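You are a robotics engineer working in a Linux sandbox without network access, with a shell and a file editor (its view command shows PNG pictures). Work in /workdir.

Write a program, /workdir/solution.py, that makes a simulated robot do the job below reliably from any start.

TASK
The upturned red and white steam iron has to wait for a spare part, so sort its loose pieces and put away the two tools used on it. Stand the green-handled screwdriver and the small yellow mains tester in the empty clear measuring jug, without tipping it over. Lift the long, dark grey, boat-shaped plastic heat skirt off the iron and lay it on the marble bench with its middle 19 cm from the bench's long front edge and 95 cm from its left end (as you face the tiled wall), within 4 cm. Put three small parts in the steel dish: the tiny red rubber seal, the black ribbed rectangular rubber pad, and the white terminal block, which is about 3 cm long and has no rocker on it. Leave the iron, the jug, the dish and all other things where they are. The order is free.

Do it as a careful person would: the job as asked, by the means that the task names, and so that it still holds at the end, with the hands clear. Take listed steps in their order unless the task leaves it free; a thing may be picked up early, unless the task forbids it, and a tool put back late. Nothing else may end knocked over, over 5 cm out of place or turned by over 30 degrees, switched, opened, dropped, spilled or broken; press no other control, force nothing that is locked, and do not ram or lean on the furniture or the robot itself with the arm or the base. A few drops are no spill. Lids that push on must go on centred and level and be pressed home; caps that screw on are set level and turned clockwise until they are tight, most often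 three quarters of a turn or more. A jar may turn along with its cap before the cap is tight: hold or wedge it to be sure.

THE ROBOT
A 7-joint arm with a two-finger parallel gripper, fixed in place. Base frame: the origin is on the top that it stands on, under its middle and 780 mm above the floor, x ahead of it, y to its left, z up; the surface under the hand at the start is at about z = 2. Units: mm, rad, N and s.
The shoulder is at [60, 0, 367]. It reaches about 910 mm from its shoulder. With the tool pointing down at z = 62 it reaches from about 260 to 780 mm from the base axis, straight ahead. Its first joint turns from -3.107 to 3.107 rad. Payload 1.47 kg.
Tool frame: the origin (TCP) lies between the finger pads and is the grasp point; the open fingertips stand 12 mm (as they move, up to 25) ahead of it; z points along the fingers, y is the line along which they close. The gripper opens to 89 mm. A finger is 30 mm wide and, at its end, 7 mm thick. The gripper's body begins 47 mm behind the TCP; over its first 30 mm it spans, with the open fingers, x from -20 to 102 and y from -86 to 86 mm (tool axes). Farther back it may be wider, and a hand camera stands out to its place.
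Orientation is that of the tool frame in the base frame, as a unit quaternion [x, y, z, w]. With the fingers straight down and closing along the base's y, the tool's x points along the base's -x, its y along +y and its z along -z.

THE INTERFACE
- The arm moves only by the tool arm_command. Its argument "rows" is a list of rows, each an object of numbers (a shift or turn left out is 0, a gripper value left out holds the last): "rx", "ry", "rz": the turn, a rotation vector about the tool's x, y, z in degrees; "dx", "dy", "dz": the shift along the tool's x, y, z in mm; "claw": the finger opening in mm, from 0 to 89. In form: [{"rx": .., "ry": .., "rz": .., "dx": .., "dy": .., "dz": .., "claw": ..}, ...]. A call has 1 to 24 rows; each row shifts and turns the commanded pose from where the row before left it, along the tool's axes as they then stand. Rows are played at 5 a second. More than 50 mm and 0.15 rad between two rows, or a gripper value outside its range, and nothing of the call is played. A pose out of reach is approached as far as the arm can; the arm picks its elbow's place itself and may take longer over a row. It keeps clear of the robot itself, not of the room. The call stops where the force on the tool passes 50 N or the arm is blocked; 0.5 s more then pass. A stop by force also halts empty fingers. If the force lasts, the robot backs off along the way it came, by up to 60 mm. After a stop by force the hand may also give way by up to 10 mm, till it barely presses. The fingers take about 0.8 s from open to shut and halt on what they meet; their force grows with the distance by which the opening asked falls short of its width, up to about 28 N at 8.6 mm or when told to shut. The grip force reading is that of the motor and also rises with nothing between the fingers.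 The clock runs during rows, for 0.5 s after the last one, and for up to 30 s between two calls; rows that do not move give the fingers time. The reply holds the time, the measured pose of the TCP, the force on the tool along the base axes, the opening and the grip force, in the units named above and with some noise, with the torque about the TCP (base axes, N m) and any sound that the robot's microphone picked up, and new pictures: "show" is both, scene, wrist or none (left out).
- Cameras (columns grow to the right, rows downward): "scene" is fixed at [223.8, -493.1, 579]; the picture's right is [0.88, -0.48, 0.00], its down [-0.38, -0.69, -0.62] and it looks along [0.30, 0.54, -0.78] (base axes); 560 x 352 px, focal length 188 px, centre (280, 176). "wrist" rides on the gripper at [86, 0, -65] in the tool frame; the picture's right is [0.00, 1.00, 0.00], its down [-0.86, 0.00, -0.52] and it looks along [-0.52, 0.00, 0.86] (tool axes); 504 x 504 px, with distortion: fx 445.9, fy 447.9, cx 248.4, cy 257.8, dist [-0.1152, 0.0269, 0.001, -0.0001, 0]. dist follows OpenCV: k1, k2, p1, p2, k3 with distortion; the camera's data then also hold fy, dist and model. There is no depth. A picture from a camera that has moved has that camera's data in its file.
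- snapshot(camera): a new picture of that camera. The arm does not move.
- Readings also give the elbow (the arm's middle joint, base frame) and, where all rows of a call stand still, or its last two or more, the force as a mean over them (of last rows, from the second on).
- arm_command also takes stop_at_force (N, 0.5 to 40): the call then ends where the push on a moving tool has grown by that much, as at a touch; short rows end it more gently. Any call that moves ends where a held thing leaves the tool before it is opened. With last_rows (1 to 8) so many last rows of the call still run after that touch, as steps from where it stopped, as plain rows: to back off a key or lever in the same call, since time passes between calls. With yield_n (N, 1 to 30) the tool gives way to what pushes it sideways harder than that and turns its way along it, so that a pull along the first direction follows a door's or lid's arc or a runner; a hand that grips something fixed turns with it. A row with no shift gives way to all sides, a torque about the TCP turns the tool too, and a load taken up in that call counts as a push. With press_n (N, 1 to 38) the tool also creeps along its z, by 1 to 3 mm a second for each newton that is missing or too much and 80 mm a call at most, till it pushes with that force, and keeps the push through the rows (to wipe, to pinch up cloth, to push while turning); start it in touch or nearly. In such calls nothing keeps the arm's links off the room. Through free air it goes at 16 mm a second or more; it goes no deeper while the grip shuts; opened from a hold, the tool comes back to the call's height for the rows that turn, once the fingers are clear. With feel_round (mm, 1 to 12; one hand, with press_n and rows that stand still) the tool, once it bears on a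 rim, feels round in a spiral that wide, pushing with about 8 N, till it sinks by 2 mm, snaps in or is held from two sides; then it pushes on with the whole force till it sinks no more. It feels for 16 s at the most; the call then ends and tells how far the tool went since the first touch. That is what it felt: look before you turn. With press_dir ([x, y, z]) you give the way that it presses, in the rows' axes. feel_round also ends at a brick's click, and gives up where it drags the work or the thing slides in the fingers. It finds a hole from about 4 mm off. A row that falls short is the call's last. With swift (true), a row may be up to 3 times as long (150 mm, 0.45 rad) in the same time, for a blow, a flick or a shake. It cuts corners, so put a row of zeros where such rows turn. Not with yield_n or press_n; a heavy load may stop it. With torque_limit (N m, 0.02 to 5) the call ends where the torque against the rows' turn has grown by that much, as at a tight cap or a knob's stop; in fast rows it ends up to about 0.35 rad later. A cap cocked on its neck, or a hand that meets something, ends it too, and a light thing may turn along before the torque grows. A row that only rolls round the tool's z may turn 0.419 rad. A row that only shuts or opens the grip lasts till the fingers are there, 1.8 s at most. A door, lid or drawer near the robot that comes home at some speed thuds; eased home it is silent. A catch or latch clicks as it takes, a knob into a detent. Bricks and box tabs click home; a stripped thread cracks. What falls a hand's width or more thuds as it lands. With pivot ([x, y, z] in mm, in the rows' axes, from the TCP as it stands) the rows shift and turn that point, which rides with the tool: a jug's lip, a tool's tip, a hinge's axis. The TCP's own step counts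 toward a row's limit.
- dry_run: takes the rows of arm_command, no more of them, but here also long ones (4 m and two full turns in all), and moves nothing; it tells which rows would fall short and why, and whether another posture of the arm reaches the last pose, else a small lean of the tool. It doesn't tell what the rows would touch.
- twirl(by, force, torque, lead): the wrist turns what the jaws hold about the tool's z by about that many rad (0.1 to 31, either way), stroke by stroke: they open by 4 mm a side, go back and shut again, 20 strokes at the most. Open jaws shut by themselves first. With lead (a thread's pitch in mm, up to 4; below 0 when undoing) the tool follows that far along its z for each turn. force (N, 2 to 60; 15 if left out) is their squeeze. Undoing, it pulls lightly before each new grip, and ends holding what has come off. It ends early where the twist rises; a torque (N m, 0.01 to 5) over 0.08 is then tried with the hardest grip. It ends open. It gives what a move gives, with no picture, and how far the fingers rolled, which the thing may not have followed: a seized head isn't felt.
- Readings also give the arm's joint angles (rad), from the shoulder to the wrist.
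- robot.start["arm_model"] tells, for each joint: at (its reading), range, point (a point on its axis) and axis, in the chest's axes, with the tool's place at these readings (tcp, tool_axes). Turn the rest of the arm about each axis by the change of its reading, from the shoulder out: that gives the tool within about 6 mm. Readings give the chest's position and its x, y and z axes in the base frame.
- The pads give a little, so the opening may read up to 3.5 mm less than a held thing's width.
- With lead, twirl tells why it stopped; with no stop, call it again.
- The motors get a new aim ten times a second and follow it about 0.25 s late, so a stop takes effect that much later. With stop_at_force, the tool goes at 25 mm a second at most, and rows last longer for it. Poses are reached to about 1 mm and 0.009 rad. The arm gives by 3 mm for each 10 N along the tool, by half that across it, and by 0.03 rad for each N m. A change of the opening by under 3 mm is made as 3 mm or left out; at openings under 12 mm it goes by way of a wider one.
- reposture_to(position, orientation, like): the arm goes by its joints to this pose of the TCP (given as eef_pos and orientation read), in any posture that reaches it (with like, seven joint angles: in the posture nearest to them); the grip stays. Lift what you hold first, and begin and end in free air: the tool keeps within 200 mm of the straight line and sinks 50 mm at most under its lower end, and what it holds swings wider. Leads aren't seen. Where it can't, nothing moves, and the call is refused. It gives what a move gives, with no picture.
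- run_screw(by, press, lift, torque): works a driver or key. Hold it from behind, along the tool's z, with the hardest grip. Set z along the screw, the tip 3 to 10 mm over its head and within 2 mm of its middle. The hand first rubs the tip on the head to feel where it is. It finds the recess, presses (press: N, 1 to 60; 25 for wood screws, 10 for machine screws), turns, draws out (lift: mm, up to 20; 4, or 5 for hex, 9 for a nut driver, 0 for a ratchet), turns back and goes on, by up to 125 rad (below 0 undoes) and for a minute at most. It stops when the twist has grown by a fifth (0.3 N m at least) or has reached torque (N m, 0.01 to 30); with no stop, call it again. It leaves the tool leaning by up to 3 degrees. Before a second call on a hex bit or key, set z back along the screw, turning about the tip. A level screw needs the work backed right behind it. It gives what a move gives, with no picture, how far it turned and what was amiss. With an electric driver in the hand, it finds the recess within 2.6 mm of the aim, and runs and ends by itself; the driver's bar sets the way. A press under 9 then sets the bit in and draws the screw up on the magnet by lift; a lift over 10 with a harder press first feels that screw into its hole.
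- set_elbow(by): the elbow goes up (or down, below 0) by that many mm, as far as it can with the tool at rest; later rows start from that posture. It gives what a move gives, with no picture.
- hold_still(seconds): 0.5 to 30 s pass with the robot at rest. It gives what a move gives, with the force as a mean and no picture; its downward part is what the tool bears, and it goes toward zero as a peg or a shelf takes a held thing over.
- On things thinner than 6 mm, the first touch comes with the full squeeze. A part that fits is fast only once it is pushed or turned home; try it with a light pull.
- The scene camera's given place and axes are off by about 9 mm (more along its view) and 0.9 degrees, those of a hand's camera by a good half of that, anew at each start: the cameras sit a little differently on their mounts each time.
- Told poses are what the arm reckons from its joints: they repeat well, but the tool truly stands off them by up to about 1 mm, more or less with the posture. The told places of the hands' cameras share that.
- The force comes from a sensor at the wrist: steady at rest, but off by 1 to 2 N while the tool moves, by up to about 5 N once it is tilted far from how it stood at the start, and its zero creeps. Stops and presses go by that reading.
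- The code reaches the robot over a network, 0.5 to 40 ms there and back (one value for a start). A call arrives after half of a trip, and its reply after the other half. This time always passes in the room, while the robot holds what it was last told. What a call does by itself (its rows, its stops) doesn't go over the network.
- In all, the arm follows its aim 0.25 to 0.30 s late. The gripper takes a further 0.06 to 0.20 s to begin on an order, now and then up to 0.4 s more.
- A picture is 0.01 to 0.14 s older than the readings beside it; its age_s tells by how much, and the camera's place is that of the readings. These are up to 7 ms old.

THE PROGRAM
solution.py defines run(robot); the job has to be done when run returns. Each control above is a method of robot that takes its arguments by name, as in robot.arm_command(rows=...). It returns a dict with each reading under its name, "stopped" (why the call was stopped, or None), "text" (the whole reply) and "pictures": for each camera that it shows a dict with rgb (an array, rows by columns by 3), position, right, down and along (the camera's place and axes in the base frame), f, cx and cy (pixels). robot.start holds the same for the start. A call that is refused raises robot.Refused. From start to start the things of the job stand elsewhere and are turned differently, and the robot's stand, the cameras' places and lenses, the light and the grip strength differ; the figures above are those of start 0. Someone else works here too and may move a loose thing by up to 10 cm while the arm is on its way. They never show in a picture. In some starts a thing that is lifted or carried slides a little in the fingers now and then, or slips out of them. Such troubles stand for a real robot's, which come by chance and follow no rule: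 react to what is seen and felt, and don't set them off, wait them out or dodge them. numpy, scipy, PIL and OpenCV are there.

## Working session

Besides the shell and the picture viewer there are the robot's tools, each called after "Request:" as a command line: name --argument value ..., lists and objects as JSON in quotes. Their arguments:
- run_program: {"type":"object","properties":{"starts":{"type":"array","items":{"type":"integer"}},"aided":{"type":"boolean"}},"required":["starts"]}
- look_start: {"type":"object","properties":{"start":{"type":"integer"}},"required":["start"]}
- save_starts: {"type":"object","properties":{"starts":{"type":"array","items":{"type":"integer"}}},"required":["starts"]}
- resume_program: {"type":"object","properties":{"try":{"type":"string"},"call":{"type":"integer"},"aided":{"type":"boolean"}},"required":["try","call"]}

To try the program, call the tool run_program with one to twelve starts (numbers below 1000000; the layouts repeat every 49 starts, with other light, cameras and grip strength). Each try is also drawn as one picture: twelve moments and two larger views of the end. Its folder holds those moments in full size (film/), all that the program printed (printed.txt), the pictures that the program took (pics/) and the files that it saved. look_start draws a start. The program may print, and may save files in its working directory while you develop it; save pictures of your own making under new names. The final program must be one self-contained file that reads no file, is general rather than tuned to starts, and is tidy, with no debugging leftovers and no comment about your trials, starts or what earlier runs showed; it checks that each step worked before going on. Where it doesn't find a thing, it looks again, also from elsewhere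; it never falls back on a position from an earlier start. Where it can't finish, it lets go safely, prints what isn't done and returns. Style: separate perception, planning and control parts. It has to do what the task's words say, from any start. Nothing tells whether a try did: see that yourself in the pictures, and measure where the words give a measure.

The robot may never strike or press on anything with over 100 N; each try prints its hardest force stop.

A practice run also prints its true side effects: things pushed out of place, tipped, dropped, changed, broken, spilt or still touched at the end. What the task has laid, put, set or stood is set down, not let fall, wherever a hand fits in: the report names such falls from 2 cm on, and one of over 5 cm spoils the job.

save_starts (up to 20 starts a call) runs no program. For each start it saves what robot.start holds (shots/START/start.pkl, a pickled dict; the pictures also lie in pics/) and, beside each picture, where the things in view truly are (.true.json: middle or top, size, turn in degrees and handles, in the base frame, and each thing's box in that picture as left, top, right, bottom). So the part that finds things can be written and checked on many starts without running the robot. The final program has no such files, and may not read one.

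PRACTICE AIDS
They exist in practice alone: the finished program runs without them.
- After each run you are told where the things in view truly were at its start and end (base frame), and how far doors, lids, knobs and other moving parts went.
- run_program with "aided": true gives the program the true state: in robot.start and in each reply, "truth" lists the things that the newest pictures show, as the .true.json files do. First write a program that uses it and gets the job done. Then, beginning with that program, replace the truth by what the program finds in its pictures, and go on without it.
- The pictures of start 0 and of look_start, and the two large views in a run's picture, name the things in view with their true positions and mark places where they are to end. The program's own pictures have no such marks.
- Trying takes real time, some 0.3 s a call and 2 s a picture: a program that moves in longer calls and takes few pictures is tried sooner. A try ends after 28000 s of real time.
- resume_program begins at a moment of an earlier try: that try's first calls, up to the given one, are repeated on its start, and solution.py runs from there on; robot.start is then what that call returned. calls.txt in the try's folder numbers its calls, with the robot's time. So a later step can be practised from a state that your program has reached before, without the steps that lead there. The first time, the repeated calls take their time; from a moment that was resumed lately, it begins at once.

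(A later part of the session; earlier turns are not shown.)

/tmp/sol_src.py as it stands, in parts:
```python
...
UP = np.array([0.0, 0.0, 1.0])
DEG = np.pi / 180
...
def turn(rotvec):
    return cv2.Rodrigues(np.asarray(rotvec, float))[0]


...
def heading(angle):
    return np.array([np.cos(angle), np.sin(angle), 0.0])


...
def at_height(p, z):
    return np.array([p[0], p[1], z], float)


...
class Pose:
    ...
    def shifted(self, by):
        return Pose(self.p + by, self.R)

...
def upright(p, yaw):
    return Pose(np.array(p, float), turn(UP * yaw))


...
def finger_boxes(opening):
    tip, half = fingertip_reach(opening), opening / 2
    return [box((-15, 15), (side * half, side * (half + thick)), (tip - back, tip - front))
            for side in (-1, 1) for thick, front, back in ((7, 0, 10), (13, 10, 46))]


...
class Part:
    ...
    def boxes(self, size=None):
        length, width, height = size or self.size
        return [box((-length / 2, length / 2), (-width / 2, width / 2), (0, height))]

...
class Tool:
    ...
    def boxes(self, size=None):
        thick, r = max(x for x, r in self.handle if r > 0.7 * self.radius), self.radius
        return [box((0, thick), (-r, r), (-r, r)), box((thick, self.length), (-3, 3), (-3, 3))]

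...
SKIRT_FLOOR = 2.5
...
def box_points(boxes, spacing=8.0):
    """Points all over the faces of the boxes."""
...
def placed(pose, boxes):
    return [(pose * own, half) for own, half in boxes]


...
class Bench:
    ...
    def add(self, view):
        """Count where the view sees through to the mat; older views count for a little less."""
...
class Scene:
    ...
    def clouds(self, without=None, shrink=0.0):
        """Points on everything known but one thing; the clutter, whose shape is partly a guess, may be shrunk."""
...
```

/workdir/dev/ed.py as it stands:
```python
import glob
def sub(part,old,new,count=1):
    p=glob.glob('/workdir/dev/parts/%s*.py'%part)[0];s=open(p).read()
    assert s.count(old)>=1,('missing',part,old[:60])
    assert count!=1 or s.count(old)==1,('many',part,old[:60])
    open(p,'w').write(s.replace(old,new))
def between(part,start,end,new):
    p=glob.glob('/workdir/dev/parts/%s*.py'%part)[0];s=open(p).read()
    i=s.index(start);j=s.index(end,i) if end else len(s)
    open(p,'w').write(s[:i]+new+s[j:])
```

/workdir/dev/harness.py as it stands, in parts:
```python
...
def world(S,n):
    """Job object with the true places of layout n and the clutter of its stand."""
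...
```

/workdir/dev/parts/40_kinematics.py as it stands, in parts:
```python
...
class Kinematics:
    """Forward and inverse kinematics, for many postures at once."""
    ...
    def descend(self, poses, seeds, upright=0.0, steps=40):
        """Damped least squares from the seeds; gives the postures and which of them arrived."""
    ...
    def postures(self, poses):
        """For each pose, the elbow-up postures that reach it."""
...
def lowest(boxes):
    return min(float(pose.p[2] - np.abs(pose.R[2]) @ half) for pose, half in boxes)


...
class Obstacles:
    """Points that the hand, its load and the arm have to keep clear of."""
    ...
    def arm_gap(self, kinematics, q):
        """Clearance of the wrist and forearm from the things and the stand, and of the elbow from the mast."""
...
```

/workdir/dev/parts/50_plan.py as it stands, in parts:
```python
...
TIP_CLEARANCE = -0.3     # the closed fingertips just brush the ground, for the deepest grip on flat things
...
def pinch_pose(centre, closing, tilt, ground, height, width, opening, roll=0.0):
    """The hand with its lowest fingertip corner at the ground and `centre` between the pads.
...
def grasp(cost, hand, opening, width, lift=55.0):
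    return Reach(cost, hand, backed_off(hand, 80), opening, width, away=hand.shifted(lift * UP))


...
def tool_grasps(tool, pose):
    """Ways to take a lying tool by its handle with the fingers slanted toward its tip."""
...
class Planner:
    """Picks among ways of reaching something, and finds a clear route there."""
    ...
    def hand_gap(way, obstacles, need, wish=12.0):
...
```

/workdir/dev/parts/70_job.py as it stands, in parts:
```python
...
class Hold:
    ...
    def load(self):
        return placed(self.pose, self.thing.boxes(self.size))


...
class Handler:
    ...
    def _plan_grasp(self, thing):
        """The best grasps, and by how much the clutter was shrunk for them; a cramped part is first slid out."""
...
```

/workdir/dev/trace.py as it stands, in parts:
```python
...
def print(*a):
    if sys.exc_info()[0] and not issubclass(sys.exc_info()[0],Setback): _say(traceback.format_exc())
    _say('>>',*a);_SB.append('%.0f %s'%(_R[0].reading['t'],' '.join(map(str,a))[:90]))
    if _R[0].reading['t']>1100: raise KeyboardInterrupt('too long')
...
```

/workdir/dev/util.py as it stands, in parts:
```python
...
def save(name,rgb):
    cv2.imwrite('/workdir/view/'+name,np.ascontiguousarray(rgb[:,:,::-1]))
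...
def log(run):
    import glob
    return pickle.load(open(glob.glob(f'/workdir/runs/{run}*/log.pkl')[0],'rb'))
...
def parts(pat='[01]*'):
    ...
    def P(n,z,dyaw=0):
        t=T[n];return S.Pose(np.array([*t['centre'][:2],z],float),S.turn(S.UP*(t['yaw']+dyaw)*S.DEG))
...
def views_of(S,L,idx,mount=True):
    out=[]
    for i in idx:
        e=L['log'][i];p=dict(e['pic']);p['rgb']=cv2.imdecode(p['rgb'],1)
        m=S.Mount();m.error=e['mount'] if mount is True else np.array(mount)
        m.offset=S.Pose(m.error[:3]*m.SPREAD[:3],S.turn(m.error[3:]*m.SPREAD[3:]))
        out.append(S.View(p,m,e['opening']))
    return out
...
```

```bash
cd /workdir/dev; cat parts/50_plan.py
```

```text
# ======================================================================================
# Planning: views, grasps, set-downs and the routes between them
# ======================================================================================

UPRIGHT_REACH = 710.0    # how far from the shoulder the hand gets to the bench with its fingers straight down
TIP_CLEARANCE = -0.3     # the closed fingertips just brush the ground, for the deepest grip on flat things


@dataclass
class Reach:
    """A straight move of the hand from `hover` to `pose`, and the posture at its start."""
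    cost: float
    pose: Pose
    hover: Pose
    opening: float
    width: float = 0.0
    load: list = field(default_factory=list)
    away: Pose = None
    q: np.ndarray = None


def pinch_pose(centre, closing, tilt, ground, height, width, opening, roll=0.0):
    """The hand with its lowest fingertip corner at the ground and `centre` between the pads.

    A positive tilt points the fingers toward the camera's side, which raises the camera.
    """
    forward = np.cross(closing, -UP)
    R = frame_from(np.sin(tilt) * forward - np.cos(tilt) * UP, forward)
    sign, slant = (1.0 if tilt >= 0 else -1.0), max(abs(tilt), 1e-4)
    over = height - TIP_CLEARANCE
    far = min(over / np.tan(slant), FINGER_WIDTH / np.cos(slant) - over * np.tan(slant))
    corner = at_height(centre, ground + TIP_CLEARANCE) - sign * forward * (far - over * np.tan(slant)) / 2
    pose = Pose(corner - R @ [-sign * FINGER_WIDTH / 2, 0, fingertip_reach(width)], R)
    pivot, rolled = at_height(centre, ground + height / 2), turn(forward * roll)
    pose = Pose(pivot + rolled @ (pose.p - pivot), rolled @ R)
    bottom = lowest(placed(pose, finger_boxes(width) + finger_boxes(opening)))
    return pose.shifted(UP * (ground + TIP_CLEARANCE - bottom))


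def backed_off(pose, distance):
    return pose.shifted(-distance * pose.R[:, 2])


def grasp(cost, hand, opening, width, lift=55.0):
    return Reach(cost, hand, backed_off(hand, 80), opening, width, away=hand.shifted(lift * UP))


def part_grasps(pose, size):
    """Ways to pinch a small part that lies at the pose, each with how little it is liked."""
    length, width, height = size
    yaw, ground = bearing(pose.R[:, 0]), pose.p[2]
    # Cost, closing direction, the span between the fingers, and the part's extent across them.
    if length == width:
        lines = [(0.0, yaw + a * DEG, length, 0.0) for a in range(0, 180, 15)]
    else:
        lines = [(0.0, yaw + np.pi / 2, width, length), (0.6 if length < 50 else 3.0, yaw, length, width)]
        lines += [(1.5, yaw + np.pi / 2 + a * DEG, width + 7, length) for a in (-14, 14)]
    rolls = (0, -4, 4, -8, 8) if length > 50 else (0, -6, 6)
    tilts = range(-48, 49, 8) if height > 9 else range(-32, 33, 8)
    out = []
    for (cost, angle, span, extent), flip, tilt, roll, (tight, spare), slide in itertools.product(
            lines, (0, np.pi), tilts, rolls, ((0.0, 22), (1.0, 12), (2.5, 7)), (0, -0.55, 0.55, -1, 1)):
        if span * abs(np.sin(roll * DEG)) > 0.45 * height or (slide and extent < 50 and abs(tilt) > height):
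            continue
        opening = min(WIDE_OPEN, span + spare)
        centre = pose.p + slide * min(10 + extent / 5, 22) * heading(angle + np.pi / 2)
        hand = pinch_pose(centre, heading(angle + flip), tilt * DEG, ground, 0.85 * height, span, opening, roll * DEG)
        out.append(grasp(cost + tight + (tilt / 24) ** 2 + abs(roll) / 4 + 1.5 * abs(slide), hand, opening,
                         width if span == width + 7 else span))
    return out


def part_drags(pose, size, obstacles):
    """Ways to slide a cramped part into the open under the shut fingertips; it follows at about half their speed."""
    top, around = pose.p + size[2] * UP, obstacles.near(pose.p, 120)
    around = np.vstack([around[around[:, 2] < 50], top + 999])
    out = []
    for azimuth, beyond in itertools.product(np.arange(0, 360, 10) * DEG, (15, 11, 7, 3, 0)):
        way, stroke = heading(azimuth), min(2 * beyond + size[1], 36)
        room = min(np.hypot(*(around - top - share * stroke * way).T[:2]).min() - share * 8 for share in (0.3, 0.6))
        for side in (1, -1):
            hand = Pose(top + (FINGER_WIDTH / 2 - beyond) * way + fingertip_reach(0) * UP, frame_from(-UP, side * way))
            out.append(Reach(max(0.0, 40 - room) / 3 + (15 - beyond) / 8, hand, backed_off(hand, 60), 0.0,
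                             away=hand.shifted(stroke * way)))
    return out


def part_pulls(pose, size, shoulder):
    """Ways to draw a part that lies too far out toward the arm, under the edge of the shut and slanted fingertips."""
    inward = unit(at_height(shoulder - pose.p, 0))
    out = []
    for x, y, tilt in itertools.product(np.linspace(-1, 1, 9), np.linspace(-1, 1, 5), np.array([36, 44, 52]) * DEG):
        spot = pose([x * (size[0] / 2 - 5), y * (size[1] / 2 - 5), size[2]])
        R = frame_from(-np.sin(tilt) * inward - np.cos(tilt) * UP, -inward)
        hand = Pose(spot - R @ [-FINGER_WIDTH / 2, 0, fingertip_reach(0)], R)
        cost = ((spot - pose.p) @ inward + abs(np.cross(spot - pose.p, inward)[2])) / 6
        out.append(Reach(cost, hand, hand.shifted(50 * UP + 25 * inward), 0.0, away=hand.shifted(55 * inward)))
    return out


def tool_grasps(tool, pose):
    """Ways to take a lying tool by its handle with the fingers slanted toward its tip."""
    along = unit(at_height(pose.R[:, 0], 0))
    ground, width = pose.p[2] - tool.radius, 2 * tool.radius
    out = []
    for (rank, lean), side, (tight, spare) in itertools.product(enumerate(tool.leans), (1, -1), ((0, 22), (1, 12))):
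        hand = pinch_pose(pose([tool.grip_at, 0, 0]), side * np.cross(along, UP), side * max(lean, 0.1) * DEG,
                          ground, tool.radius, width, width + spare)
        out.append(grasp(0.4 * rank + tight, hand, width + spare, width))
    return out


# Where the skirt's walls are tall enough to pinch: how little that is liked, which side, and how far along.
SKIRT_PINCHES = ((0, -1, -12.0), (0.6, -1, -33.0), (1.2, -1, 9.0), (2.5, -1, -56.0), (3.5, -1, 32.0),
                 (5, 1, -52.0), (5.5, 1, -66.0))


def skirt_grasps(pose):
    """Ways to pinch one of the skirt's side walls, best near the balance point."""
    out = []
    for (cost, side, x), flip, tilt, roll in itertools.product(
            SKIRT_PINCHES, (1, -1), (0, -8, 8, -20, 20, -32, 32), (0, -4, 4, -9, 9)):
        if side > 0 and (abs(tilt) > 8 or roll):        # the lower wall holds only in a square grip
            continue
        wall = SKIRT_OUTLINE[side * SKIRT_OUTLINE[:, 1] > 20][::side]
        before, here, after = np.interp([x - 12, x, x + 12], wall[:, 0], wall[:, 1])
        normal = unit([-(after - before) / 24, 1, 0])
        hand = pose * pinch_pose([x, here - 4.5 * side], flip * normal, tilt * DEG, SKIRT_FLOOR + 1.3, 10, 6, 28,
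                                 roll * DEG)
        out.append(grasp(cost + abs(tilt) / 6 + abs(roll) / 3, hand, 28.0, 5.0, lift=40.0))
    return out


def snag_risk(way, snags):
    """How much of the places where the fingertips met something before the fingers would pass through again."""
    risk = 0.0
    for points in snags:
        x, y, z = np.abs(way.pose.inverse()(points)).T
        risk += np.mean((x < FINGER_WIDTH / 2 + 2) & (np.abs(y - way.opening / 2 - 6) < 8) & (z < 60))
    return risk


def correction(thing, planned, seen):
    """The small move that takes a thing from where it was thought to lie to where it is seen."""
    if thing in PARTS:
        spin = 0.0 if thing is SEAL else wrap(bearing(seen.R[:, 0]) - bearing(planned.R[:, 0]), np.pi)
        seen = Pose(seen.p, turn(UP * spin) @ planned.R)
    return seen * planned.inverse()


def dish_set_downs(part, held, width, dish, taken, size=None):
    """Ways to set a held part on the dish's floor, off the `taken` points and with room left for the rest."""
    load, opening = placed(held, part.boxes(size)), min(WIDE_OPEN, width + 9)
    corners, half = box_points(part.boxes(size), 40), np.array(size or part.size)[:2] / 2
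    spots = dish.p + np.vstack([ring(r, DISH_FLOOR_HEIGHT + 1, 10) for r in (12, 22, 30, 38)])
    room = DISH_FLOOR + 2 - np.hypot(*(spots - dish.p).T[:2])
    if len(taken):
        room = np.minimum(room, spatial.cKDTree(taken[:, :2]).query(spots[:, :2])[0])
    out = []
    for spot, yaw in itertools.product(spots[room >= min(half[1], room.max())], np.arange(0, 360, 30) * DEG):
        goal = upright(spot, yaw)
        if np.hypot(*(goal(corners) - dish.p).T[:2]).max() > DISH_FLOOR - 4:
            continue
        hand = goal * held.inverse()
        crowd = max(0.0, 7 - gap_to_points(placed(hand, finger_boxes(opening) + load), taken)) ** 2 / 10
        apart = np.linalg.norm(np.maximum(np.abs(goal.inverse()(spots)[:, :2]) - half, 0), axis=1)
        cramped = max(0.0, 32 - np.minimum(room, apart).max()) / 5 * (part is not PARTS[-1])
        out.append(Reach(crowd + cramped, hand, hand.shifted(UP * (DISH_HEIGHT - DISH_FLOOR_HEIGHT + 18)),
                         opening, width, load))
    return out


# How a tool may stand in the jug: how little that is liked, its tip's place along and across the way it leans,
# and how far out its top is. Let go close to the wall, a tool stays as steep as it was stood.
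STANCES = {SCREWDRIVER: ((0, -2, 0, 39), (0.3, -20, 0, 39), (0.5, -8, 20, 38), (0.5, -8, -20, 38)),
           TESTER: ((0, 14, 0, 45.5), (0.6, 8, 0, 44), (1.6, 12, 0, 40), (3, -2, 0, 28), (4, -12, 0, 8))}


def jug_set_downs(tool, held, jug, taken):
    """Ways to stand a held tool tip down on the jug's floor, leaning toward the wall that will carry it."""
    load = placed(held, tool.boxes())
    tall = tool.length > JUG_HEIGHT
    out = []
    for (cost, foot, aside, top), azimuth in itertools.product(STANCES[tool], np.arange(0, 360, 30) * DEG):
        way = heading(azimuth)
        tip = jug.p + foot * way + aside * np.cross(UP, way) + 4 * UP
        up = unit(jug.p + top * way + (4 + min(JUG_HEIGHT, tool.length)) * UP - tip)
        sweeps = (JUG_HEIGHT * up, JUG_HEIGHT * UP, -JUG_FLOOR * way)
        crowd = max(0.0, 14 - min(gap_to_segment(tip, tip + sweep, taken) for sweep in sweeps)) / 4
        toward_handle = max(0.0, way @ jug.R[:, 0]) if tall else 0.0
        for spin in np.arange(0, 360, 20) * DEG:
            hand = Pose(tip + up * tool.length, np.roll(frame_from(-up, heading(spin)), 1, axis=1)) * held.inverse()
            off_lean = 1 - way @ unit(at_height(hand.R[:, 2], 0) + 1e-6)
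            if hand.R[2, 2] < 0.1:
                out.append(Reach(cost + crowd + 0.5 * off_lean + 0.3 * toward_handle, hand,
                                 hand.shifted(UP * (JUG_HEIGHT + 20)), 2 * tool.radius + 11, 2 * tool.radius, load,
                                 hand.shifted(-45 * hand.R[:, 2] + 25 * UP)))
    return out


def skirt_set_downs(held, corner):
    """Ways to lay the held skirt along the bench with its middle on the asked place."""
    load = placed(held, SKIRT.boxes())
    out = []
    for back, flip, skew in itertools.product((4, 12, 22), (0, np.pi), (0, -6, 6)):
        goal = corner * upright((SKIRT_FROM_LEFT, SKIRT_FROM_FRONT - back, 0.5), flip + skew * DEG)
        hand = goal * held.inverse()
        reach_in = corner.inverse()(goal(SKIRT_OUTLINE))[:, 1].max() - SKIRT_FROM_FRONT
        out.append(Reach(back / 10 + max(0.0, reach_in - 60) / 4, hand, hand.shifted(60 * UP), 22.0, 5.0, load))
    return out


def camera_way(cost, eye, target, right):
    hand = Pose(eye, frame_from(target - eye, right)) * HAND_CAMERA.inverse()
    return Reach(cost, hand, hand, WIDE_OPEN)


def close_views(target, distance, shoulder, sway):
    """Ways to aim the hand camera at the target from above, swayed to one side by that many degrees."""
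    outward = unit(at_height(target - shoulder, 0))
    out = []
    for (cost, lean), roll in itertools.product(((0, 6), (0.3, 15), (0.5, -6), (1.2, 24), (1.5, -16), (2.5, 33), (4, 42)),
                                                range(-180, 180, 30)):
        along = unit(np.tan(lean * DEG) * outward + np.tan(sway * DEG) * np.cross(UP, outward) - UP)
        out.append(camera_way(cost + abs(roll) / 180, target - distance * along, target,
                              heading(bearing(outward) + (roll - 90) * DEG)))
    return out


# Bearing, radius, lean and roll of the survey's views. Those that may be near the wall come last,
# and the changing roll and lean let the camera's mount be worked out.
SURVEY_STOPS = ((20, 560, 2, 0), (-5, 560, 2, 15), (-30, 560, 2, -15), (-55, 560, 2, 0), (-80, 560, 2, 0),
                (-55, 510, -16, 35), (-20, 510, -16, -35), (15, 510, -16, 35), (50, 510, -16, -35),
                (66, 560, 2, 0), (42, 560, 2, 20))


def wide_view(shoulder, azimuth, radius, lean, roll):
    """The hand camera high over the bench, at that bearing and radius from the shoulder."""
    eye = at_height(shoulder + radius * heading(azimuth * DEG), 580)
    along = np.tan(lean * DEG) * heading(azimuth * DEG) - UP
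    return camera_way(0.0, eye, eye + along, heading((azimuth + roll - 90) * DEG))


def corner_views(edge, shoulder, distance, swing):
    """Ways to look from in front of the bench at its front edge, that far to the left of the robot."""
    target = edge([-distance, 50, 0])
    out = []
    for extra, radius, roll in itertools.product((0, 12, 24, 36), (430, 380), (0, -25, 25, -50, 50)):
        eye = at_height(shoulder + radius * heading(bearing(edge.R[:, 0]) - (swing - extra) * DEG), 560)
        right = heading(bearing(target - eye) + (roll - 90) * DEG)
        out.append(camera_way(extra / 12 + abs(roll) / 40, eye, target, right))
    return out


class Planner:
    """Picks among ways of reaching something, and finds a clear route there."""

    def __init__(self, kinematics):
        self.kinematics = kinematics

    @staticmethod
    def travel(a, b):
        return float(np.abs(a - b) @ [0.5, 0.3, 0.3, 0.3, 0.35, 0.25, 0.2])

    def choose(self, ways, obstacles, q_now, need=3.0, wish=12.0, most=3):
        """The best few ways that the arm can follow with at least the needed clearance."""
        ways = sorted((w for w in ways if self.kinematics.may_reach(w.pose)), key=lambda w: w.cost)
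        good = []
        while ways and not (len(good) >= most and ways[0].cost > good[0].cost - 0.8):
            batch = []
            while ways and len(batch) < 40:
                way = ways.pop(0)
                gap = self.hand_gap(way, obstacles, need, wish)
                if gap >= need:
                    batch.append(replace(way, cost=way.cost + 3 * (1 - gap / wish) ** 2))
            good = sorted(good + self._with_postures(batch, obstacles, q_now), key=lambda w: w.cost)
        return good[:most]

    @staticmethod
    def hand_gap(way, obstacles, need, wish=12.0):
        steps = int(np.linalg.norm(way.hover.p - way.pose.p) / 18) + 1
        gap = wish
        for share in np.linspace(0, 1, steps):
            gap = min(gap, obstacles.hand_gap(way.pose.toward(way.hover, share), way.opening, way.load, wish))
            if gap < need:
                return gap
        for share in (0.4, 1.0) if way.away is not None else ():
            gap = min(gap, obstacles.hand_gap(way.pose.toward(way.away, share), way.opening, (), wish))
        return gap

    def _with_postures(self, ways, obstacles, q_now):
        kinematics = self.kinematics
        pairs = [(way, q) for way, found in zip(ways, kinematics.postures([w.pose for w in ways])) for q in found]
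        if not pairs:
            return []
        hovering, arrived = kinematics.descend([way.hover for way, _ in pairs], [q for _, q in pairs])
        out = []
        for (way, q), above, good in zip(pairs, hovering, arrived):
            if good and np.abs(above - q).max() < 1.0 and min(
                    obstacles.arm_gap(kinematics, q), obstacles.arm_gap(kinematics, above)) > 5:
                strain = max(kinematics.strain(q), kinematics.strain(above))
                out.append(replace(way, q=above, cost=way.cost + strain + 0.5 * self.travel(q_now, above)))
        return out

    def route(self, start, goal, obstacles, opening, load, margin):
        """Postures from start to goal between which the arm may go by its joints, or None."""
        def gap(q):
            pose = self.kinematics.pose(q)
            floor = lowest(placed(pose, finger_boxes(opening) + list(load)))
            hand, arm = obstacles.hand_gap(pose, opening, load, margin), obstacles.arm_gap(self.kinematics, q)
            return pose.p, min(hand, arm + 8, floor)

        def roomy(q):
            """Clear by the margin, or by less only on the way out of or into a tight end."""
            p, room = gap(q)
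            return room >= min([margin] + [own - 2 + 0.1 * np.linalg.norm(p - end) for end, own in ends])

        def clear(a, b):
            if (id(a), id(b)) not in verdicts:
                shares = np.linspace(0, 1, int(np.abs(a - b).max() / 0.05) + 2)
                verdicts[id(a), id(b)] = all(roomy(a + (b - a) * s) for s in sorted(shares, key=lambda s: abs(s - 0.5)))
            return verdicts[id(a), id(b)]

        ends, verdicts = [gap(start), gap(goal)], {}
        firsts, lasts = [start] + self._raised(start), [goal] + self._raised(goal)
        for i, j in sorted(itertools.product(range(len(firsts)), range(len(lasts))), key=lambda ij: (max(ij), sum(ij))):
            stops = [start] + [firsts[i]] * (i > 0) + [lasts[j]] * (j > 0) + [goal]
            if all(clear(a, b) for a, b in zip(stops, stops[1:])):
                return stops
        return None

    def _raised(self, q):
        """The posture with the hand ever higher, and at last drawn in over the arm's own middle reach."""
        pose = self.kinematics.pose(q)
        outward = unit(at_height(pose.p - self.kinematics.shoulder, 0))
        middle = np.sign(480 - flat_distance(pose.p, self.kinematics.shoulder)) * outward
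        poses = [pose.shifted(rise * (UP + 0.2 * middle)) for rise in (35, 80, 140, 220)]
        raised, arrived = self.kinematics.descend(poses, q)
        high = np.array([q[0] + q[2], -0.1, 0, 1.7, 0, 1.3, np.clip(q[6] + q[4], self.kinematics.low[6],
                                                                      self.kinematics.high[6])])
        return list(raised[arrived]) + [high]
```

```bash
cd /workdir/dev; export OMP_NUM_THREADS=1; rm -f ../view/*; sed -n 110,196p parts/05_models.py | grep -n -A3 "SCREWDRIVER =\|TESTER ="; cat parts/40_kinematics.py; cat > t46.py <<'EOF'
from util import *
S=parts('[0123]*');L=log('036_start506')
save('a.png',np.hstack([(255*(v.rgb/255.)**0.7).astype(np.uint8) for v in views_of(S,L,[29,31])]))
EOF
python t46.py
```

```text
17:TESTER = Tool("yellow mains tester", "yellow", 131.0, ((0, 6), (3, 6.7), (48, 6.7), (78, 5.5), (106, 3)),
18-              17.0, (35, 30, 40, 25, 45, 20))
19:SCREWDRIVER = Tool("green screwdriver", "green", 231.0, ((0, 9), (5, 14.5), (70, 14.5), (102, 14), (107, 11)),
20-                   45.0, (30, 20, 40, 10, 0))
21-
22-DISH_RIM, DISH_HEIGHT, DISH_FLOOR, DISH_FLOOR_HEIGHT = 74.5, 42.0, 62.0, 14.0
# ======================================================================================
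# Planning: the arm's kinematics and what it has to keep clear of
# ======================================================================================

class Kinematics:
    """Forward and inverse kinematics, for many postures at once."""

    def __init__(self, start):
        model = start["arm_model"]
        chest = Pose(np.array(start["chest position"], float), np.array(start["chest axes"], float).T)
        self.rest = np.array(model["at"])
        self.points = chest(model["point"])
        self.axes = unit(model["axis"]) @ chest.R.T
        self.cross = np.array([np.cross(np.eye(3), axis) for axis in self.axes])
        self.tool = chest * Pose(np.array(model["tcp"], float), np.array(model["tool_axes"], float).T)
        self.shoulder = self.points[0]
        self.low, self.high = np.array(model["range"]).T + [[0.15], [-0.15]]
        self.low[3], self.high[3] = 0.66, 2.9        # neither stretched straight nor folded shut
        self.low[5], self.high[5] = -1.2, 2.3        # the hand stays off the forearm

    def forward(self, q):
        """TCP places, tool axes, joint points and joint axes of the postures q (n by 7)."""
        change = np.atleast_2d(q) - self.rest
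        R, t = np.tile(np.eye(3), (len(change), 1, 1)), np.zeros((len(change), 3))
        points, axes = [], []
        for point, axis, K, angle in zip(self.points, self.axes, self.cross, change.T):
            points.append(R @ point + t)
            axes.append(R @ axis)
            R = R @ (np.eye(3) + np.sin(angle)[:, None, None] * K + (1 - np.cos(angle))[:, None, None] * (K @ K))
            t = points[-1] - R @ point
        return R @ self.tool.p + t, R @ self.tool.R, np.stack(points, 1), np.stack(axes, 1)

    def pose(self, q):
        p, R, _, _ = self.forward(q)
        return Pose(p[0], R[0])

    def descend(self, poses, seeds, upright=0.0, steps=40):
        """Damped least squares from the seeds; gives the postures and which of them arrived."""
        goal_p, goal_R = np.array([a.p for a in poses]), np.array([a.R for a in poses])
        q = np.array(np.broadcast_to(seeds, (len(poses), 7)), float)
        for step in range(steps + 1):
            p, R, points, axes = self.forward(q)
            twist = Rotation.from_matrix(goal_R @ R.transpose(0, 2, 1)).as_rotvec()
            error = np.hstack([goal_p - p, 200 * twist])
            arrived = np.linalg.norm(error, axis=1) < 0.8
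            if step == steps or (arrived.all() and not (upright and step < steps // 2)):
                return q, arrived
            J = np.concatenate([np.cross(axes, p[:, None] - points), 200 * axes], 2).transpose(0, 2, 1)
            wish = np.zeros_like(q)
            if step < steps // 2:
                wish[:, 2] = -upright * q[:, 2]
            for _ in range(2):
                gram = J @ J.transpose(0, 2, 1) + 60 * np.eye(6)
                rest = error - (J @ wish[..., None])[..., 0]
                dq = wish + (J.transpose(0, 2, 1) @ np.linalg.solve(gram, rest[..., None]))[..., 0]
                stuck = ((q <= self.low) & (dq < 0)) | ((q >= self.high) & (dq > 0))
                J = J * ~stuck[:, None, :]
            dq *= np.minimum(1, 0.45 / (np.abs(dq).max(1, keepdims=True) + 1e-9))
            q = np.clip(q + dq, self.low, self.high)

    def may_reach(self, pose):
        """A quick test that the wrist can be within the arm's stretch of the shoulder."""
        flange = pose.p - 247 * pose.R[:, 2] - self.shoulder
        along = flange @ pose.R[:, 2]
        return np.hypot(along, np.sqrt(max(flange @ flange - along ** 2, 0)) - 76) < 645

    def postures(self, poses):
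        """For each pose, the elbow-up postures that reach it."""
        found = [[] for _ in poses]
        index = [i for i, pose in enumerate(poses) if self.may_reach(pose)]
        seeds, owners = [], []
        for i in index:
            pose = poses[i]
            azimuth = bearing(pose.p - 200 * pose.R[:, 2] - self.shoulder)
            side = heading(azimuth + np.pi / 2)
            roll = np.arctan2(-pose.R[:, 0] @ side, -pose.R[:, 1] @ side)
            rolls = [roll] if abs(roll) < 2.0 else [2.7, -2.7]
            sway = np.clip(2 * pose.R[:, 2] @ side, -1.2, 1.2)
            for j5, j6, j7 in [(sway, 0.9, r) for r in rolls] + [(-sway, -0.6, r) for r in rolls] + [
                    (np.copysign(2.2, s), 0.7, wrap(roll - np.copysign(2.2, s))) for s in (-1, 1)]:
                seeds.append([azimuth, 0.3, 0, 1.7, j5, j6, j7])
                owners.append(i)
        if seeds:
            solved, arrived = self.descend([poses[i] for i in owners], seeds, upright=0.3)
            for i, q, good in zip(owners, solved, arrived):
                if good and abs(q[2]) < 1.1 and all(np.abs(q - other).max() > 0.3 for other in found[i]):
                    found[i].append(q)
        return found

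    def strain(self, q):
        """How awkward a posture is: near a limit, stretched, or with the elbow or wrist turned over."""
        margin = np.minimum(q - self.low, self.high - q)
        return float(np.sum(np.maximum(0, 1 - margin / 0.3) ** 2) + 0.5 * q[2] ** 2 + 0.08 * q[4] ** 2
                     + 0.5 * max(0.0, 0.3 - q[5]))


def gap_to_points(boxes, points):
    """The least distance from any of the boxes to any of the points; below 0 inside a box."""
    gap = np.inf
    if len(points):
        for pose, half in boxes:
            beyond = np.abs((points - pose.p) @ pose.R) - half
            outside = np.sqrt((np.maximum(beyond, 0) ** 2).sum(1))
            gap = min(gap, float((outside + np.minimum(beyond.max(1), 0)).min()))
    return gap


def lowest(boxes):
    return min(float(pose.p[2] - np.abs(pose.R[2]) @ half) for pose, half in boxes)


def gap_to_segment(a, b, points):
    if not len(points):
        return np.inf
    share = np.clip((points - a) @ (b - a) / ((b - a) @ (b - a)), 0, 1)
    return float(np.sqrt(((points - a - share[:, None] * (b - a)) ** 2).sum(1).min()))


class Obstacles:
    """Points that the hand, its load and the arm have to keep clear of."""

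    STAND = np.vstack([BASE_PLATE[BASE_PLATE[:, 2] > 30], COLUMN])

    def __init__(self, clouds):
        self.points = np.vstack([np.empty((0, 3))] + list(clouds))
        self.tree = spatial.cKDTree(self.points)

    def near(self, centre, radius):
        return self.points[self.tree.query_ball_point(centre, radius)]

    def gap(self, boxes, within=60.0):
        """The boxes' clearance, told up to the given distance."""
        return min([within] + [gap_to_points([b], self.near(b[0].p, np.linalg.norm(b[1]) + within)) for b in boxes])

    def hand_gap(self, pose, opening, load=(), within=30.0):
        """Clearance of the hand and its load; for the palm also that from the bench and the stand."""
        palm = placed(pose, palm_boxes(opening))
        front = placed(pose, finger_boxes(opening) + list(load))
        gap = min(self.gap(palm + front, within), lowest(palm) - 8)
        if np.hypot(pose.p[0], pose.p[1]) < 520:
            gap = min(gap, gap_to_points(palm + front, self.STAND) - 14)
        return gap

    def arm_gap(self, kinematics, q):
        """Clearance of the wrist and forearm from the things and the stand, and of the elbow from the mast."""
        p, R, joints, _ = (a[0] for a in kinematics.forward(q))
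        elbow, wrist, flange, back = joints[3], joints[4], joints[6], p - 255 * R[:, 2]
        points = self.near(wrist, 300)
        forearm = wrist + 0.6 * (elbow - wrist)
        links = ((flange, back, 42), (back, wrist, 48), (wrist, forearm, 55))
        gaps = [gap_to_segment(a, b, points) - r for a, b, r in links]
        gaps += [gap_to_segment(a, b, self.STAND) - r - 25 for a, b, r in links[:2]]
        gaps += [min(a[2], b[2]) - r - 10 for a, b, r in links]
        gaps += [flat_distance(joint, MAST) - 145 for joint in (joints[2], elbow, wrist)]
        return min(gaps)
```

View /workdir/view/a.png

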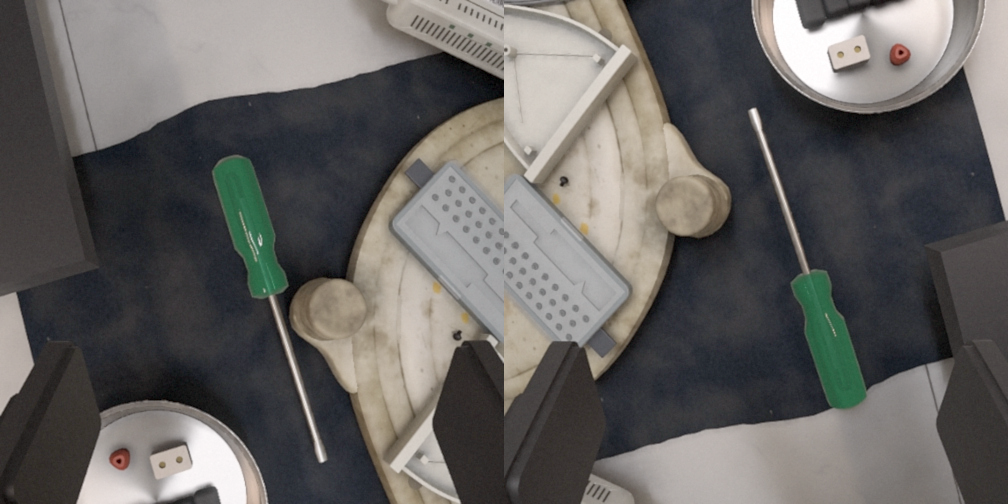

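```bash
cd /workdir/dev; export OMP_NUM_THREADS=1; sed -n 135,196p parts/05_models.py | grep -n -B1 -A4 "BASE_PLATE\|COLUMN\|MAST"; cat > t47.py <<'EOF'
from util import *
S=parts('[0-7]*');L=log('036_start506')
K=S.Kinematics(L['start']);P=S.Planner(K);ob=S.Obstacles([])
pose=S.upright([141-115.5,290,16.5],0)
for w in S.tool_grasps(S.SCREWDRIVER,pose)[::2]:
    qs=K.postures([w.pose])[0]
    hv=[K.descend([w.hover],[q]) for q in qs]
    print(w.pose.p.round(),w.pose.R[:,2].round(2),w.pose.R[:,0].round(2),'gap %.0f'%P.hand_gap(w,ob,0),[( (q/S.DEG).round().astype(int).tolist(),round(ob.arm_gap(K,q)),bool(h[1][0]),round(ob.arm_gap(K,h[0][0]))) for q,h in zip(qs,hv)])
print(np.degrees(np.array(L['start']['arm_model']['range'])).round())
EOF
python t47.py
```

```text
45-# The robot's own base plate and column, and the mast behind them.
46:BASE_PLATE = box_points([box((-125, 150), (-125, 225), (0, 100))], 20)
47:COLUMN = np.vstack([ring(62, z, 20) + [60, 0, 0] for z in range(100, 440, 20)])
48:MAST = np.array([-95.0, 180.0])
49-
50-
51-def dish_points(pose):
52-    return pose(np.vstack([ring(np.interp(z, [DISH_FLOOR_HEIGHT, DISH_HEIGHT], [DISH_FLOOR + 2, DISH_RIM]), z)
[ 63. 290.  30.] [ 0.5   0.   -0.87] [0.87 0.   0.5 ] gap -22 [([111, 24, -9, 150, -65, 28, 166], -40, True, -52), ([121, 44, 1, 130, 128, -34, -8], -104, True, -92)]
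[ 63. 290.  30.] [ 0.5   0.   -0.87] [-0.87  0.   -0.5 ] gap -22 [([102, 24, -1, 150, -68, 32, -12], -24, True, -51), ([125, 45, -4, 129, 134, -32, 166], -118, True, -103)]
[ 66. 290.  30.] [ 0.34  0.   -0.94] [0.94 0.   0.34] gap -18 [([93, 22, -1, 152, -72, 21, 163], 4, True, -23), ([143, 46, -44, 131, -149, -21, -103], -132, True, -78), ([113, 38, 3, 135, 128, -25, -14], -75, True, -44)]
[ 66. 290.  30.] [ 0.34  0.   -0.94] [-0.94  0.   -0.34] gap -18 [([93, 22, -1, 153, -72, 21, -16], 4, True, -23), ([116, 38, -1, 134, 133, -24, 161], -83, True, -51)]
[ 64. 290.  30.] [ 0.64  0.   -0.77] [0.77 0.   0.64] gap -20 [([129, 29, -18, 147, -56, 34, 166], -89, True, -63), ([135, 53, -10, 122, 141, -38, -15], -129, True, -132)]
[ 64. 290.  30.] [ 0.64  0.   -0.77] [-0.77  0.   -0.64] gap -20 [([110, 28, 0, 146, -65, 42, -8], -51, True, -58), ([93, 59, 32, 128, 103, -66, -166], -37, False, -28), ([133, 53, -9, 122, 139, -39, 166], -133, True, -136)]
[ 68. 290.  28.] [ 0.17  0.   -0.98] [0.98 0.   0.17] gap -17 [([87, 22, -4, 154, -71, 9, 154], 23, True, 7), ([124, 37, -36, 135, -141, -18, -123], -82, True, -86), ([100, 33, 7, 137, 132, -19, -27], -30, True, 8)]
[ 68. 290.  28.] [ 0.17  0.   -0.98] [-0.98  0.   -0.17] gap -17 [([87, 22, -4, 154, -71, 9, -26], 23, True, 7), ([101, 34, 6, 136, 134, -18, 151], -32, True, 6)]
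[ 70. 290.  26.] [ 0.  0. -1.] [1. 0. 0.] gap -22 [([88, 22, 0, 162, -1, -3, 88], 17, True, 21), ([99, 33, -21, 136, -137, -16, -140], -13, True, -34), ([102, 23, -1, 156, 59, 1, 42], -23, True, 26)]
[ 70. 290.  26.] [ 0.  0. -1.] [-1.  0. -0.] gap -22 [([88, 22, 0, 162, -1, -4, -92], 17, True, 21), ([74, 23, 1, 156, -60, 1, -46], 33, True, 17), ([77, 33, 20, 136, 138, -16, 136], 33, True, 67)]
[[-175.  175.]
 [-116.  118.]
 [-175.  175.]
 [  -3.  181.]
 [-175.  175.]
 [ -95.  178.]
 [-175.  175.]]
```

```bash
cd /workdir/dev; export OMP_NUM_THREADS=1; grep -l "_plan_grasp\|_grasps(" t*.py *.py | sort -u | tr '\n' ' '; echo; cat harness.py | head -50; python - <<'EOF'
# how were things moved by others so far?
import pickle,glob,numpy as np
N={'red steam seal':'seal','terminal block':'blk','black ribbed rubber pad':'pad','steel parts dish':'dish','iron heat skirt':'skirt','measuring jug':'jug','yellow mains tester':'tester','green screwdriver':'drv'}
n=0;out=[]
for d in sorted(glob.glob('/workdir/runs/0[23]*_*')):
    try: L=pickle.load(open(d+'/log.pkl','rb'))
    except Exception: continue
    if any(c[0]=='data' for e in L['log'] for c in e['ctx']): continue
    n+=1;T={};held=set()
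    for e in L['log']:
        if e.get('held'): held.add(e['held'].split()[-1])
        for k,t in e['truth'].items():
            if k in N and k in T and k.split()[-1] not in held:
                a,b=np.array(T[k]['centre']),np.array(t['centre'])
                if np.hypot(*(a-b)[:2])>25 and abs(a[2]-b[2])<13 and N[k] in('dish','jug','tester','drv','skirt'): out.append((d[14:],N[k],(b-a).round().tolist(),round(t['yaw']-T[k]['yaw'])))
            T[k]=t
print(n);[print(o) for o in out]
EOF
```

```text
e13.py e4.py e5.py t12.py t15.py t19.py t20.py t22.py t26.py t47.py t5.py 
from util import *
import types,time
np.set_printoptions(suppress=True,precision=0,linewidth=170)
STAND={'A':0,'B':1,'C':2,'D':16}
def stand_of(T):
    return {700:'A',323:'B',650:'C',450:'D'}[int(round(T['bench front strip']['top'][0]))]
LOGS={'A':'017_start35','B':'013_start1','C':'017_start2','D':'017_start16'}
_B={}
def world(S,n):
    """Job object with the true places of layout n and the clutter of its stand."""
    T=truth(n);k=stand_of(T);W={}
    for m in range(n%49,60,49): T={**truth(m),**T}
    T={**{a:b for a,b in truth(STAND[k]).items() if a in('green screwdriver','yellow mains tester','measuring jug','iron heat skirt')},**T}
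    W=true_world(S,T)
    j=S.Job(types.SimpleNamespace(start=load(n)));sc=j.scene
    if k not in _B:
        L=pickle.load(open('/workdir/runs/'+LOGS[k]+'/log.pkl','rb'))
        c=W['bench'];nrm=c.R[:,1];edge=S.Pose(nrm*(c.p@nrm),c.R)
        _B[k]=S.Bench(edge,260,survey_views(S,L));_B[k].corner=c
    sc.bench=_B[k]
    for key,th in dict(seal=S.SEAL,block=S.BLOCK,pad=S.PAD,dish=S.DISH,skirt=S.SKIRT,jug=S.JUG,tester=S.TESTER,driver=S.SCREWDRIVER).items():
        if key in W: sc.note(th,S.Sighting(W[key],0.3,getattr(th,'size',None)))
    return j,k
def way(S,w): return 'p%s z%s x%s c%.1f q%s'%(w.pose.p,w.pose.R[:,2]*100,w.pose.R[:,0]*100,w.cost,None if w.q is None else w.q/S.DEG)
70
('024_start150', 'drv', [-55.0, -27.0, 0.0], 0)
('024_start157', 'drv', [-48.0, -14.0, 0.0], 0)
('036_start506', 'drv', [-50.0, -29.0, 0.0], 1)
```

```bash
cd /workdir/dev; export OMP_NUM_THREADS=1; cp -r parts /tmp/parts_bak; python - <<'EOF'
from ed import *
sub('50','''    pivot, rolled = at_height(centre, ground + height / 2), turn(forward * roll)
    pose = Pose(pivot + rolled @ (pose.p - pivot), rolled @ R)
    bottom = lowest(placed(pose, finger_boxes(width) + finger_boxes(opening)))
    return pose.shifted(UP * (ground + TIP_CLEARANCE - bottom))
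''','''    rolled = turn(forward * roll)
    pose = Pose(centre + rolled @ (pose.p - centre), rolled @ R)
    bottom = lowest(placed(pose, finger_boxes(width) + finger_boxes(opening)))
    return pose.shifted(rolled @ UP * (ground + TIP_CLEARANCE - bottom) / np.cos(roll))
''')
sub('50','''centre = pose.p + slide * min(10 + extent / 5, 22) * heading(angle + np.pi / 2)''','''centre = pose.p + height / 2 * UP + slide * min(10 + extent / 5, 22) * heading(angle + np.pi / 2)''')
sub('50','''hand = pose * pinch_pose([x, here - 4.5 * side], flip * normal, tilt * DEG, SKIRT_FLOOR + 1.3, 10, 6, 28,
                                 roll * DEG)''','''centre = np.array([x, here - 4.5 * side, SKIRT_FLOOR + 6.3])
        hand = pose * pinch_pose(centre, flip * normal, tilt * DEG, SKIRT_FLOOR + 1.3, 10, 6, 28, roll * DEG)''')
between('50','''    for (rank, lean), side, (tight, spare) in itertools.product(enumerate(tool.leans)''','''    return out''','''    for (rank, lean), side, (tight, spare), roll, slide in itertools.product(
            enumerate(tool.leans), (1, -1), ((0, 22), (1, 12)), (0, -0.8, 0.8, -1.5, 1.5), (0, 0.5)):
        hand = pinch_pose(pose([tool.grip_at * (1 + slide), 0, 0]), side * np.cross(along, UP), side * max(lean, 0.1) * DEG,
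                          ground, tool.radius, width, width + spare, roll * tool.radius * DEG)
        out.append(grasp(0.4 * rank + tight + 3 * abs(roll) + 6 * slide, hand, width + spare, width))
''')
EOF
cat > t48.py <<'EOF'
import sys;from harness import *
S=parts('[0-7]*');rng=np.random.default_rng(1)
for n in map(int,sys.argv[1:]):
  j,k=world(S,n);sc=j.scene
  for p in S.PARTS: sc.places.pop(p,None)
  for tool in S.TOOLS:
    base=sc.places[tool];res=[]
    moves=[(0,0),(-55,-27)] + [tuple(r*S.heading(a*S.DEG)[:2]) for r in (50,100) for a in range(0,360,30)]
    for m in moves:
        sc.places[tool]=S.replace(base,pose=base.pose.shifted(np.array([*m,0])))
        pts=sc.places[tool].pose(S.box_points(tool.boxes(),8))
        sc.places[tool],keep=base,sc.places[tool]
        ob=np.vstack(sc.clouds(tool)+[S.BASE_PLATE]);ob=ob[ob[:,2]<60]
        sc.places[tool]=keep
        free=S.spatial.cKDTree(ob[:,:2]).query(pts[:,:2])[0].min()
        if free<4: continue
        t=time.time()
        try:
            ch,sh=j.handler._plan_grasp(tool);r='c%.1f s%d'%(ch[0].cost,sh)
        except S.NoWay: r='FAIL'
        res.append('(%.0f,%.0f) f%.0f %s %.0fs'%(*m,free,r,time.time()-t))
    sc.places[tool]=base
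    print(k,tool.colour,' | '.join(res),flush=True)
    if tool is S.TESTER: sc.places.pop(tool)
EOF
(timeout 560 python t48.py 16 0 > /tmp/a.txt 2>&1 & timeout 560 python t48.py 1 2 > /tmp/b.txt 2>&1; wait); cat /tmp/a.txt /tmp/b.txt
```

```text
D yellow (0,0) f96 c3.7 s0 6s | (-55,-27) f41 c4.6 s0 7s | (50,0) f46 c3.6 s0 7s | (43,25) f54 c3.7 s0 6s | (25,43) f68 c3.7 s0 6s | (0,50) f67 c4.1 s0 12s | (-25,43) f61 c4.5 s0 6s | (-43,25) f52 c4.2 s0 7s | (-50,0) f46 c4.0 s0 6s | (-43,-25) f53 c3.9 s0 6s | (-25,-43) f71 c3.8 s0 7s | (-0,-50) f96 c3.3 s0 6s | (25,-43) f71 c3.3 s0 6s | (43,-25) f53 c3.7 s0 6s | (87,50) f13 c4.7 s0 6s | (50,87) f19 c4.2 s5 18s | (0,100) f26 FAIL 31s | (-50,87) f12 FAIL 27s | (-87,50) f11 c5.1 s0 14s | (-87,-50) f10 FAIL 2s | (-50,-87) f53 c3.8 s0 7s | (-0,-100) f99 c3.4 s0 7s | (50,-87) f48 FAIL 1s | (87,-50) f10 FAIL 1s
D green (0,0) f10 c4.0 s0 20s | (-55,-27) f27 c9.2 s0 9s | (-50,0) f10 c4.9 s0 15s | (-43,-25) f24 c8.6 s0 15s | (43,-25) f19 c7.8 s0 18s | (-100,0) f10 c5.5 s0 8s | (-87,-50) f28 FAIL 1s
A yellow (0,0) f84 c5.5 s0 7s | (-55,-27) f30 c7.4 s0 7s | (50,0) f46 c10.0 s0 7s | (43,25) f54 c10.0 s0 7s | (25,43) f69 FAIL 17s | (0,50) f67 c5.5 s0 8s | (-25,43) f59 c5.5 s0 8s | (-43,25) f41 c5.5 s0 8s | (-50,0) f34 c7.9 s0 8s | (-43,-25) f41 c7.1 s0 7s | (-25,-43) f62 c4.9 s0 8s | (-0,-50) f88 c4.9 s0 8s | (25,-43) f71 c5.3 s0 8s | (43,-25) f53 c11.6 s0 4s | (87,50) f13 FAIL 0s | (50,87) f20 FAIL 21s | (0,100) f27 FAIL 17s | (-50,87) f11 FAIL 17s | (-87,-50) f6 FAIL 1s | (-50,-87) f56 c5.0 s0 7s | (-0,-100) f99 c4.9 s0 7s | (50,-87) f48 FAIL 1s | (87,-50) f10 FAIL 1s
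A green (0,0) f10 c5.4 s0 8s | (-55,-27) f8 c6.8 s0 9s | (-50,0) f10 c6.3 s0 10s | (-100,0) f10 c7.6 s0 5s | (-87,-50) f21 c8.2 s0 6s
B yellow (0,0) f72 c3.8 s0 6s | (-55,-27) f54 c3.5 s0 7s | (50,0) f65 c3.8 s0 7s | (43,25) f71 c4.1 s0 6s | (25,43) f60 c4.3 s0 11s | (0,50) f37 c4.2 s0 6s | (-25,43) f24 c5.2 s0 7s | (-43,25) f24 c9.1 s0 7s | (-50,0) f37 c5.8 s0 12s | (-43,-25) f60 c3.5 s0 7s | (-25,-43) f84 c3.5 s0 6s | (-0,-50) f61 c3.5 s0 6s | (25,-43) f48 c3.8 s0 6s | (43,-25) f48 c4.0 s0 6s | (100,0) f29 c4.9 s0 12s | (87,50) f36 FAIL 30s | (50,87) f16 FAIL 29s | (0,100) f6 FAIL 32s | (-100,0) f9 FAIL 2s | (-87,-50) f60 c3.6 s0 7s | (-50,-87) f74 c11.2 s0 15s | (-0,-100) f26 FAIL 1s
B green (0,0) f10 c3.4 s0 23s | (-43,25) f23 c4.4 s0 20s | (-50,0) f14 c4.9 s0 17s | (25,-43) f11 c6.0 s0 22s | (-87,50) f35 c7.2 s0 16s | (-100,0) f18 c9.9 s0 11s | (50,-87) f8 c9.3 s0 16s
C yellow (0,0) f96 c4.0 s0 4s | (-55,-27) f70 c4.0 s0 5s | (50,0) f46 c3.9 s0 5s | (43,25) f54 c3.9 s0 5s | (25,43) f65 c4.1 s0 8s | (0,50) f65 c4.4 s0 9s | (-25,43) f58 c4.8 s0 6s | (-43,25) f66 c4.3 s0 5s | (-50,0) f75 c4.2 s0 5s | (-43,-25) f82 c4.0 s0 5s | (-25,-43) f100 c4.0 s0 5s | (-0,-50) f96 c3.7 s0 4s | (25,-43) f71 c3.7 s0 4s | (43,-25) f53 c4.0 s0 4s | (87,50) f13 c9.3 s0 8s | (50,87) f16 c5.5 s12 18s | (0,100) f24 FAIL 23s | (-50,87) f9 FAIL 18s | (-87,50) f31 c5.2 s0 8s | (-100,0) f25 c5.2 s0 4s | (-87,-50) f38 c6.0 s0 8s | (-50,-87) f80 c3.7 s0 4s | (-0,-100) f99 c3.7 s0 4s | (50,-87) f48 FAIL 1s | (87,-50) f10 FAIL 1s
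```

```bash
cd /workdir/dev; sed -n '/^class Bench/,$p' parts/20_bench.py; grep -h -A2 "sight green\|sight yellow" ../runs/03[0-6]_*/trace.txt | grep grasps | awk '{print $2,($3>0),$4,$5,$6}' | sort | uniq -c
```

```text
class Bench:
    """The bench's front edge and left corner, the dark mat, and what stands out from the mat."""

    LEVELS = (14.0, 20.0, 26.0, 32.0, 38.0)
    BARE_DEPTH, UNCHARTED_HEIGHT = 560.0, 300.0     # beside the mat, the hand keeps high from this depth on

    def __init__(self, edge, bare, views):
        self.edge, self.corner = edge, None
        self.mat_corner = np.array([find_mat_start(edge, bare, views), bare])
        self.chart = Chart(edge, self.mat_corner + (28, 16), (1100, 960), 4.0)
        self.seen = np.zeros((len(self.LEVELS),) + self.chart.shape, np.float32)
        self.open = np.zeros_like(self.seen)
        left = self.mat_corner[0] - 40
        self.limits = edge(box_points([box((-300, 1000), (WORK_DEPTH, WORK_DEPTH), (0, 800)),
                                       box((left - 350, left), (self.BARE_DEPTH + 40, WORK_DEPTH),
                                           (0, self.UNCHARTED_HEIGHT))], 30))
        for view in views:
            self.add(view)

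    def add(self, view):
        """Count where the view sees through to the mat; older views count for a little less."""
        dark = mat_coloured(view)
        for level, seen, free in zip(self.LEVELS, self.seen, self.open):
            pixels = view.project(self.chart.at(level))
            shown = view.contains(pixels)
            seen[shown] = 0.97 * seen[shown] + 1
            free[shown] = 0.97 * free[shown] + read_at(dark, pixels)[shown]

    def _into_mat(self, point):
        return float((self.edge.inverse()(point)[:2] - self.mat_corner).min())

    def ground(self, point):
        """The height of the mat or the marble under the point."""
        return MAT_TOP * (self._into_mat(point) > 0)

    def on_marble(self, point):
        return -15 < self.edge.inverse()(point)[1] < self.BARE_DEPTH and self._into_mat(point) < 16

    def clutter(self, shrink=0.0):
        """Points round whatever hides the mat from every side: low at its outline, higher farther in."""
        solid = ndimage.binary_fill_holes(((self.seen > 0) & (self.open < 0.18 * self.seen)).any(0))
        labels, _ = ndimage.label(solid, np.ones((3, 3)))
        solid &= np.bincount(labels.ravel())[labels] * self.chart.step ** 2 > 4000
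        depth = ndimage.distance_transform_edt(solid) * self.chart.step - shrink
        solid &= depth > 0
        top = self.chart.ground + np.clip(18 + 0.6 * depth, 48, 125)[..., None] * UP
        outline = solid & (depth < 1.5 * self.chart.step)
        return np.vstack([top[::2, ::2][solid[::2, ::2]]] + [self.chart.at(z)[outline] for z in (12, 24, 36, 48)])


     11 grasps 0 (0, 0.5, 0.7)
     21 grasps 0 (0, 4.0, 0.3)
     10 grasps 1 (0, 0.5, 0.7)
     61 grasps 1 (0, 4.0, 0.3)
```

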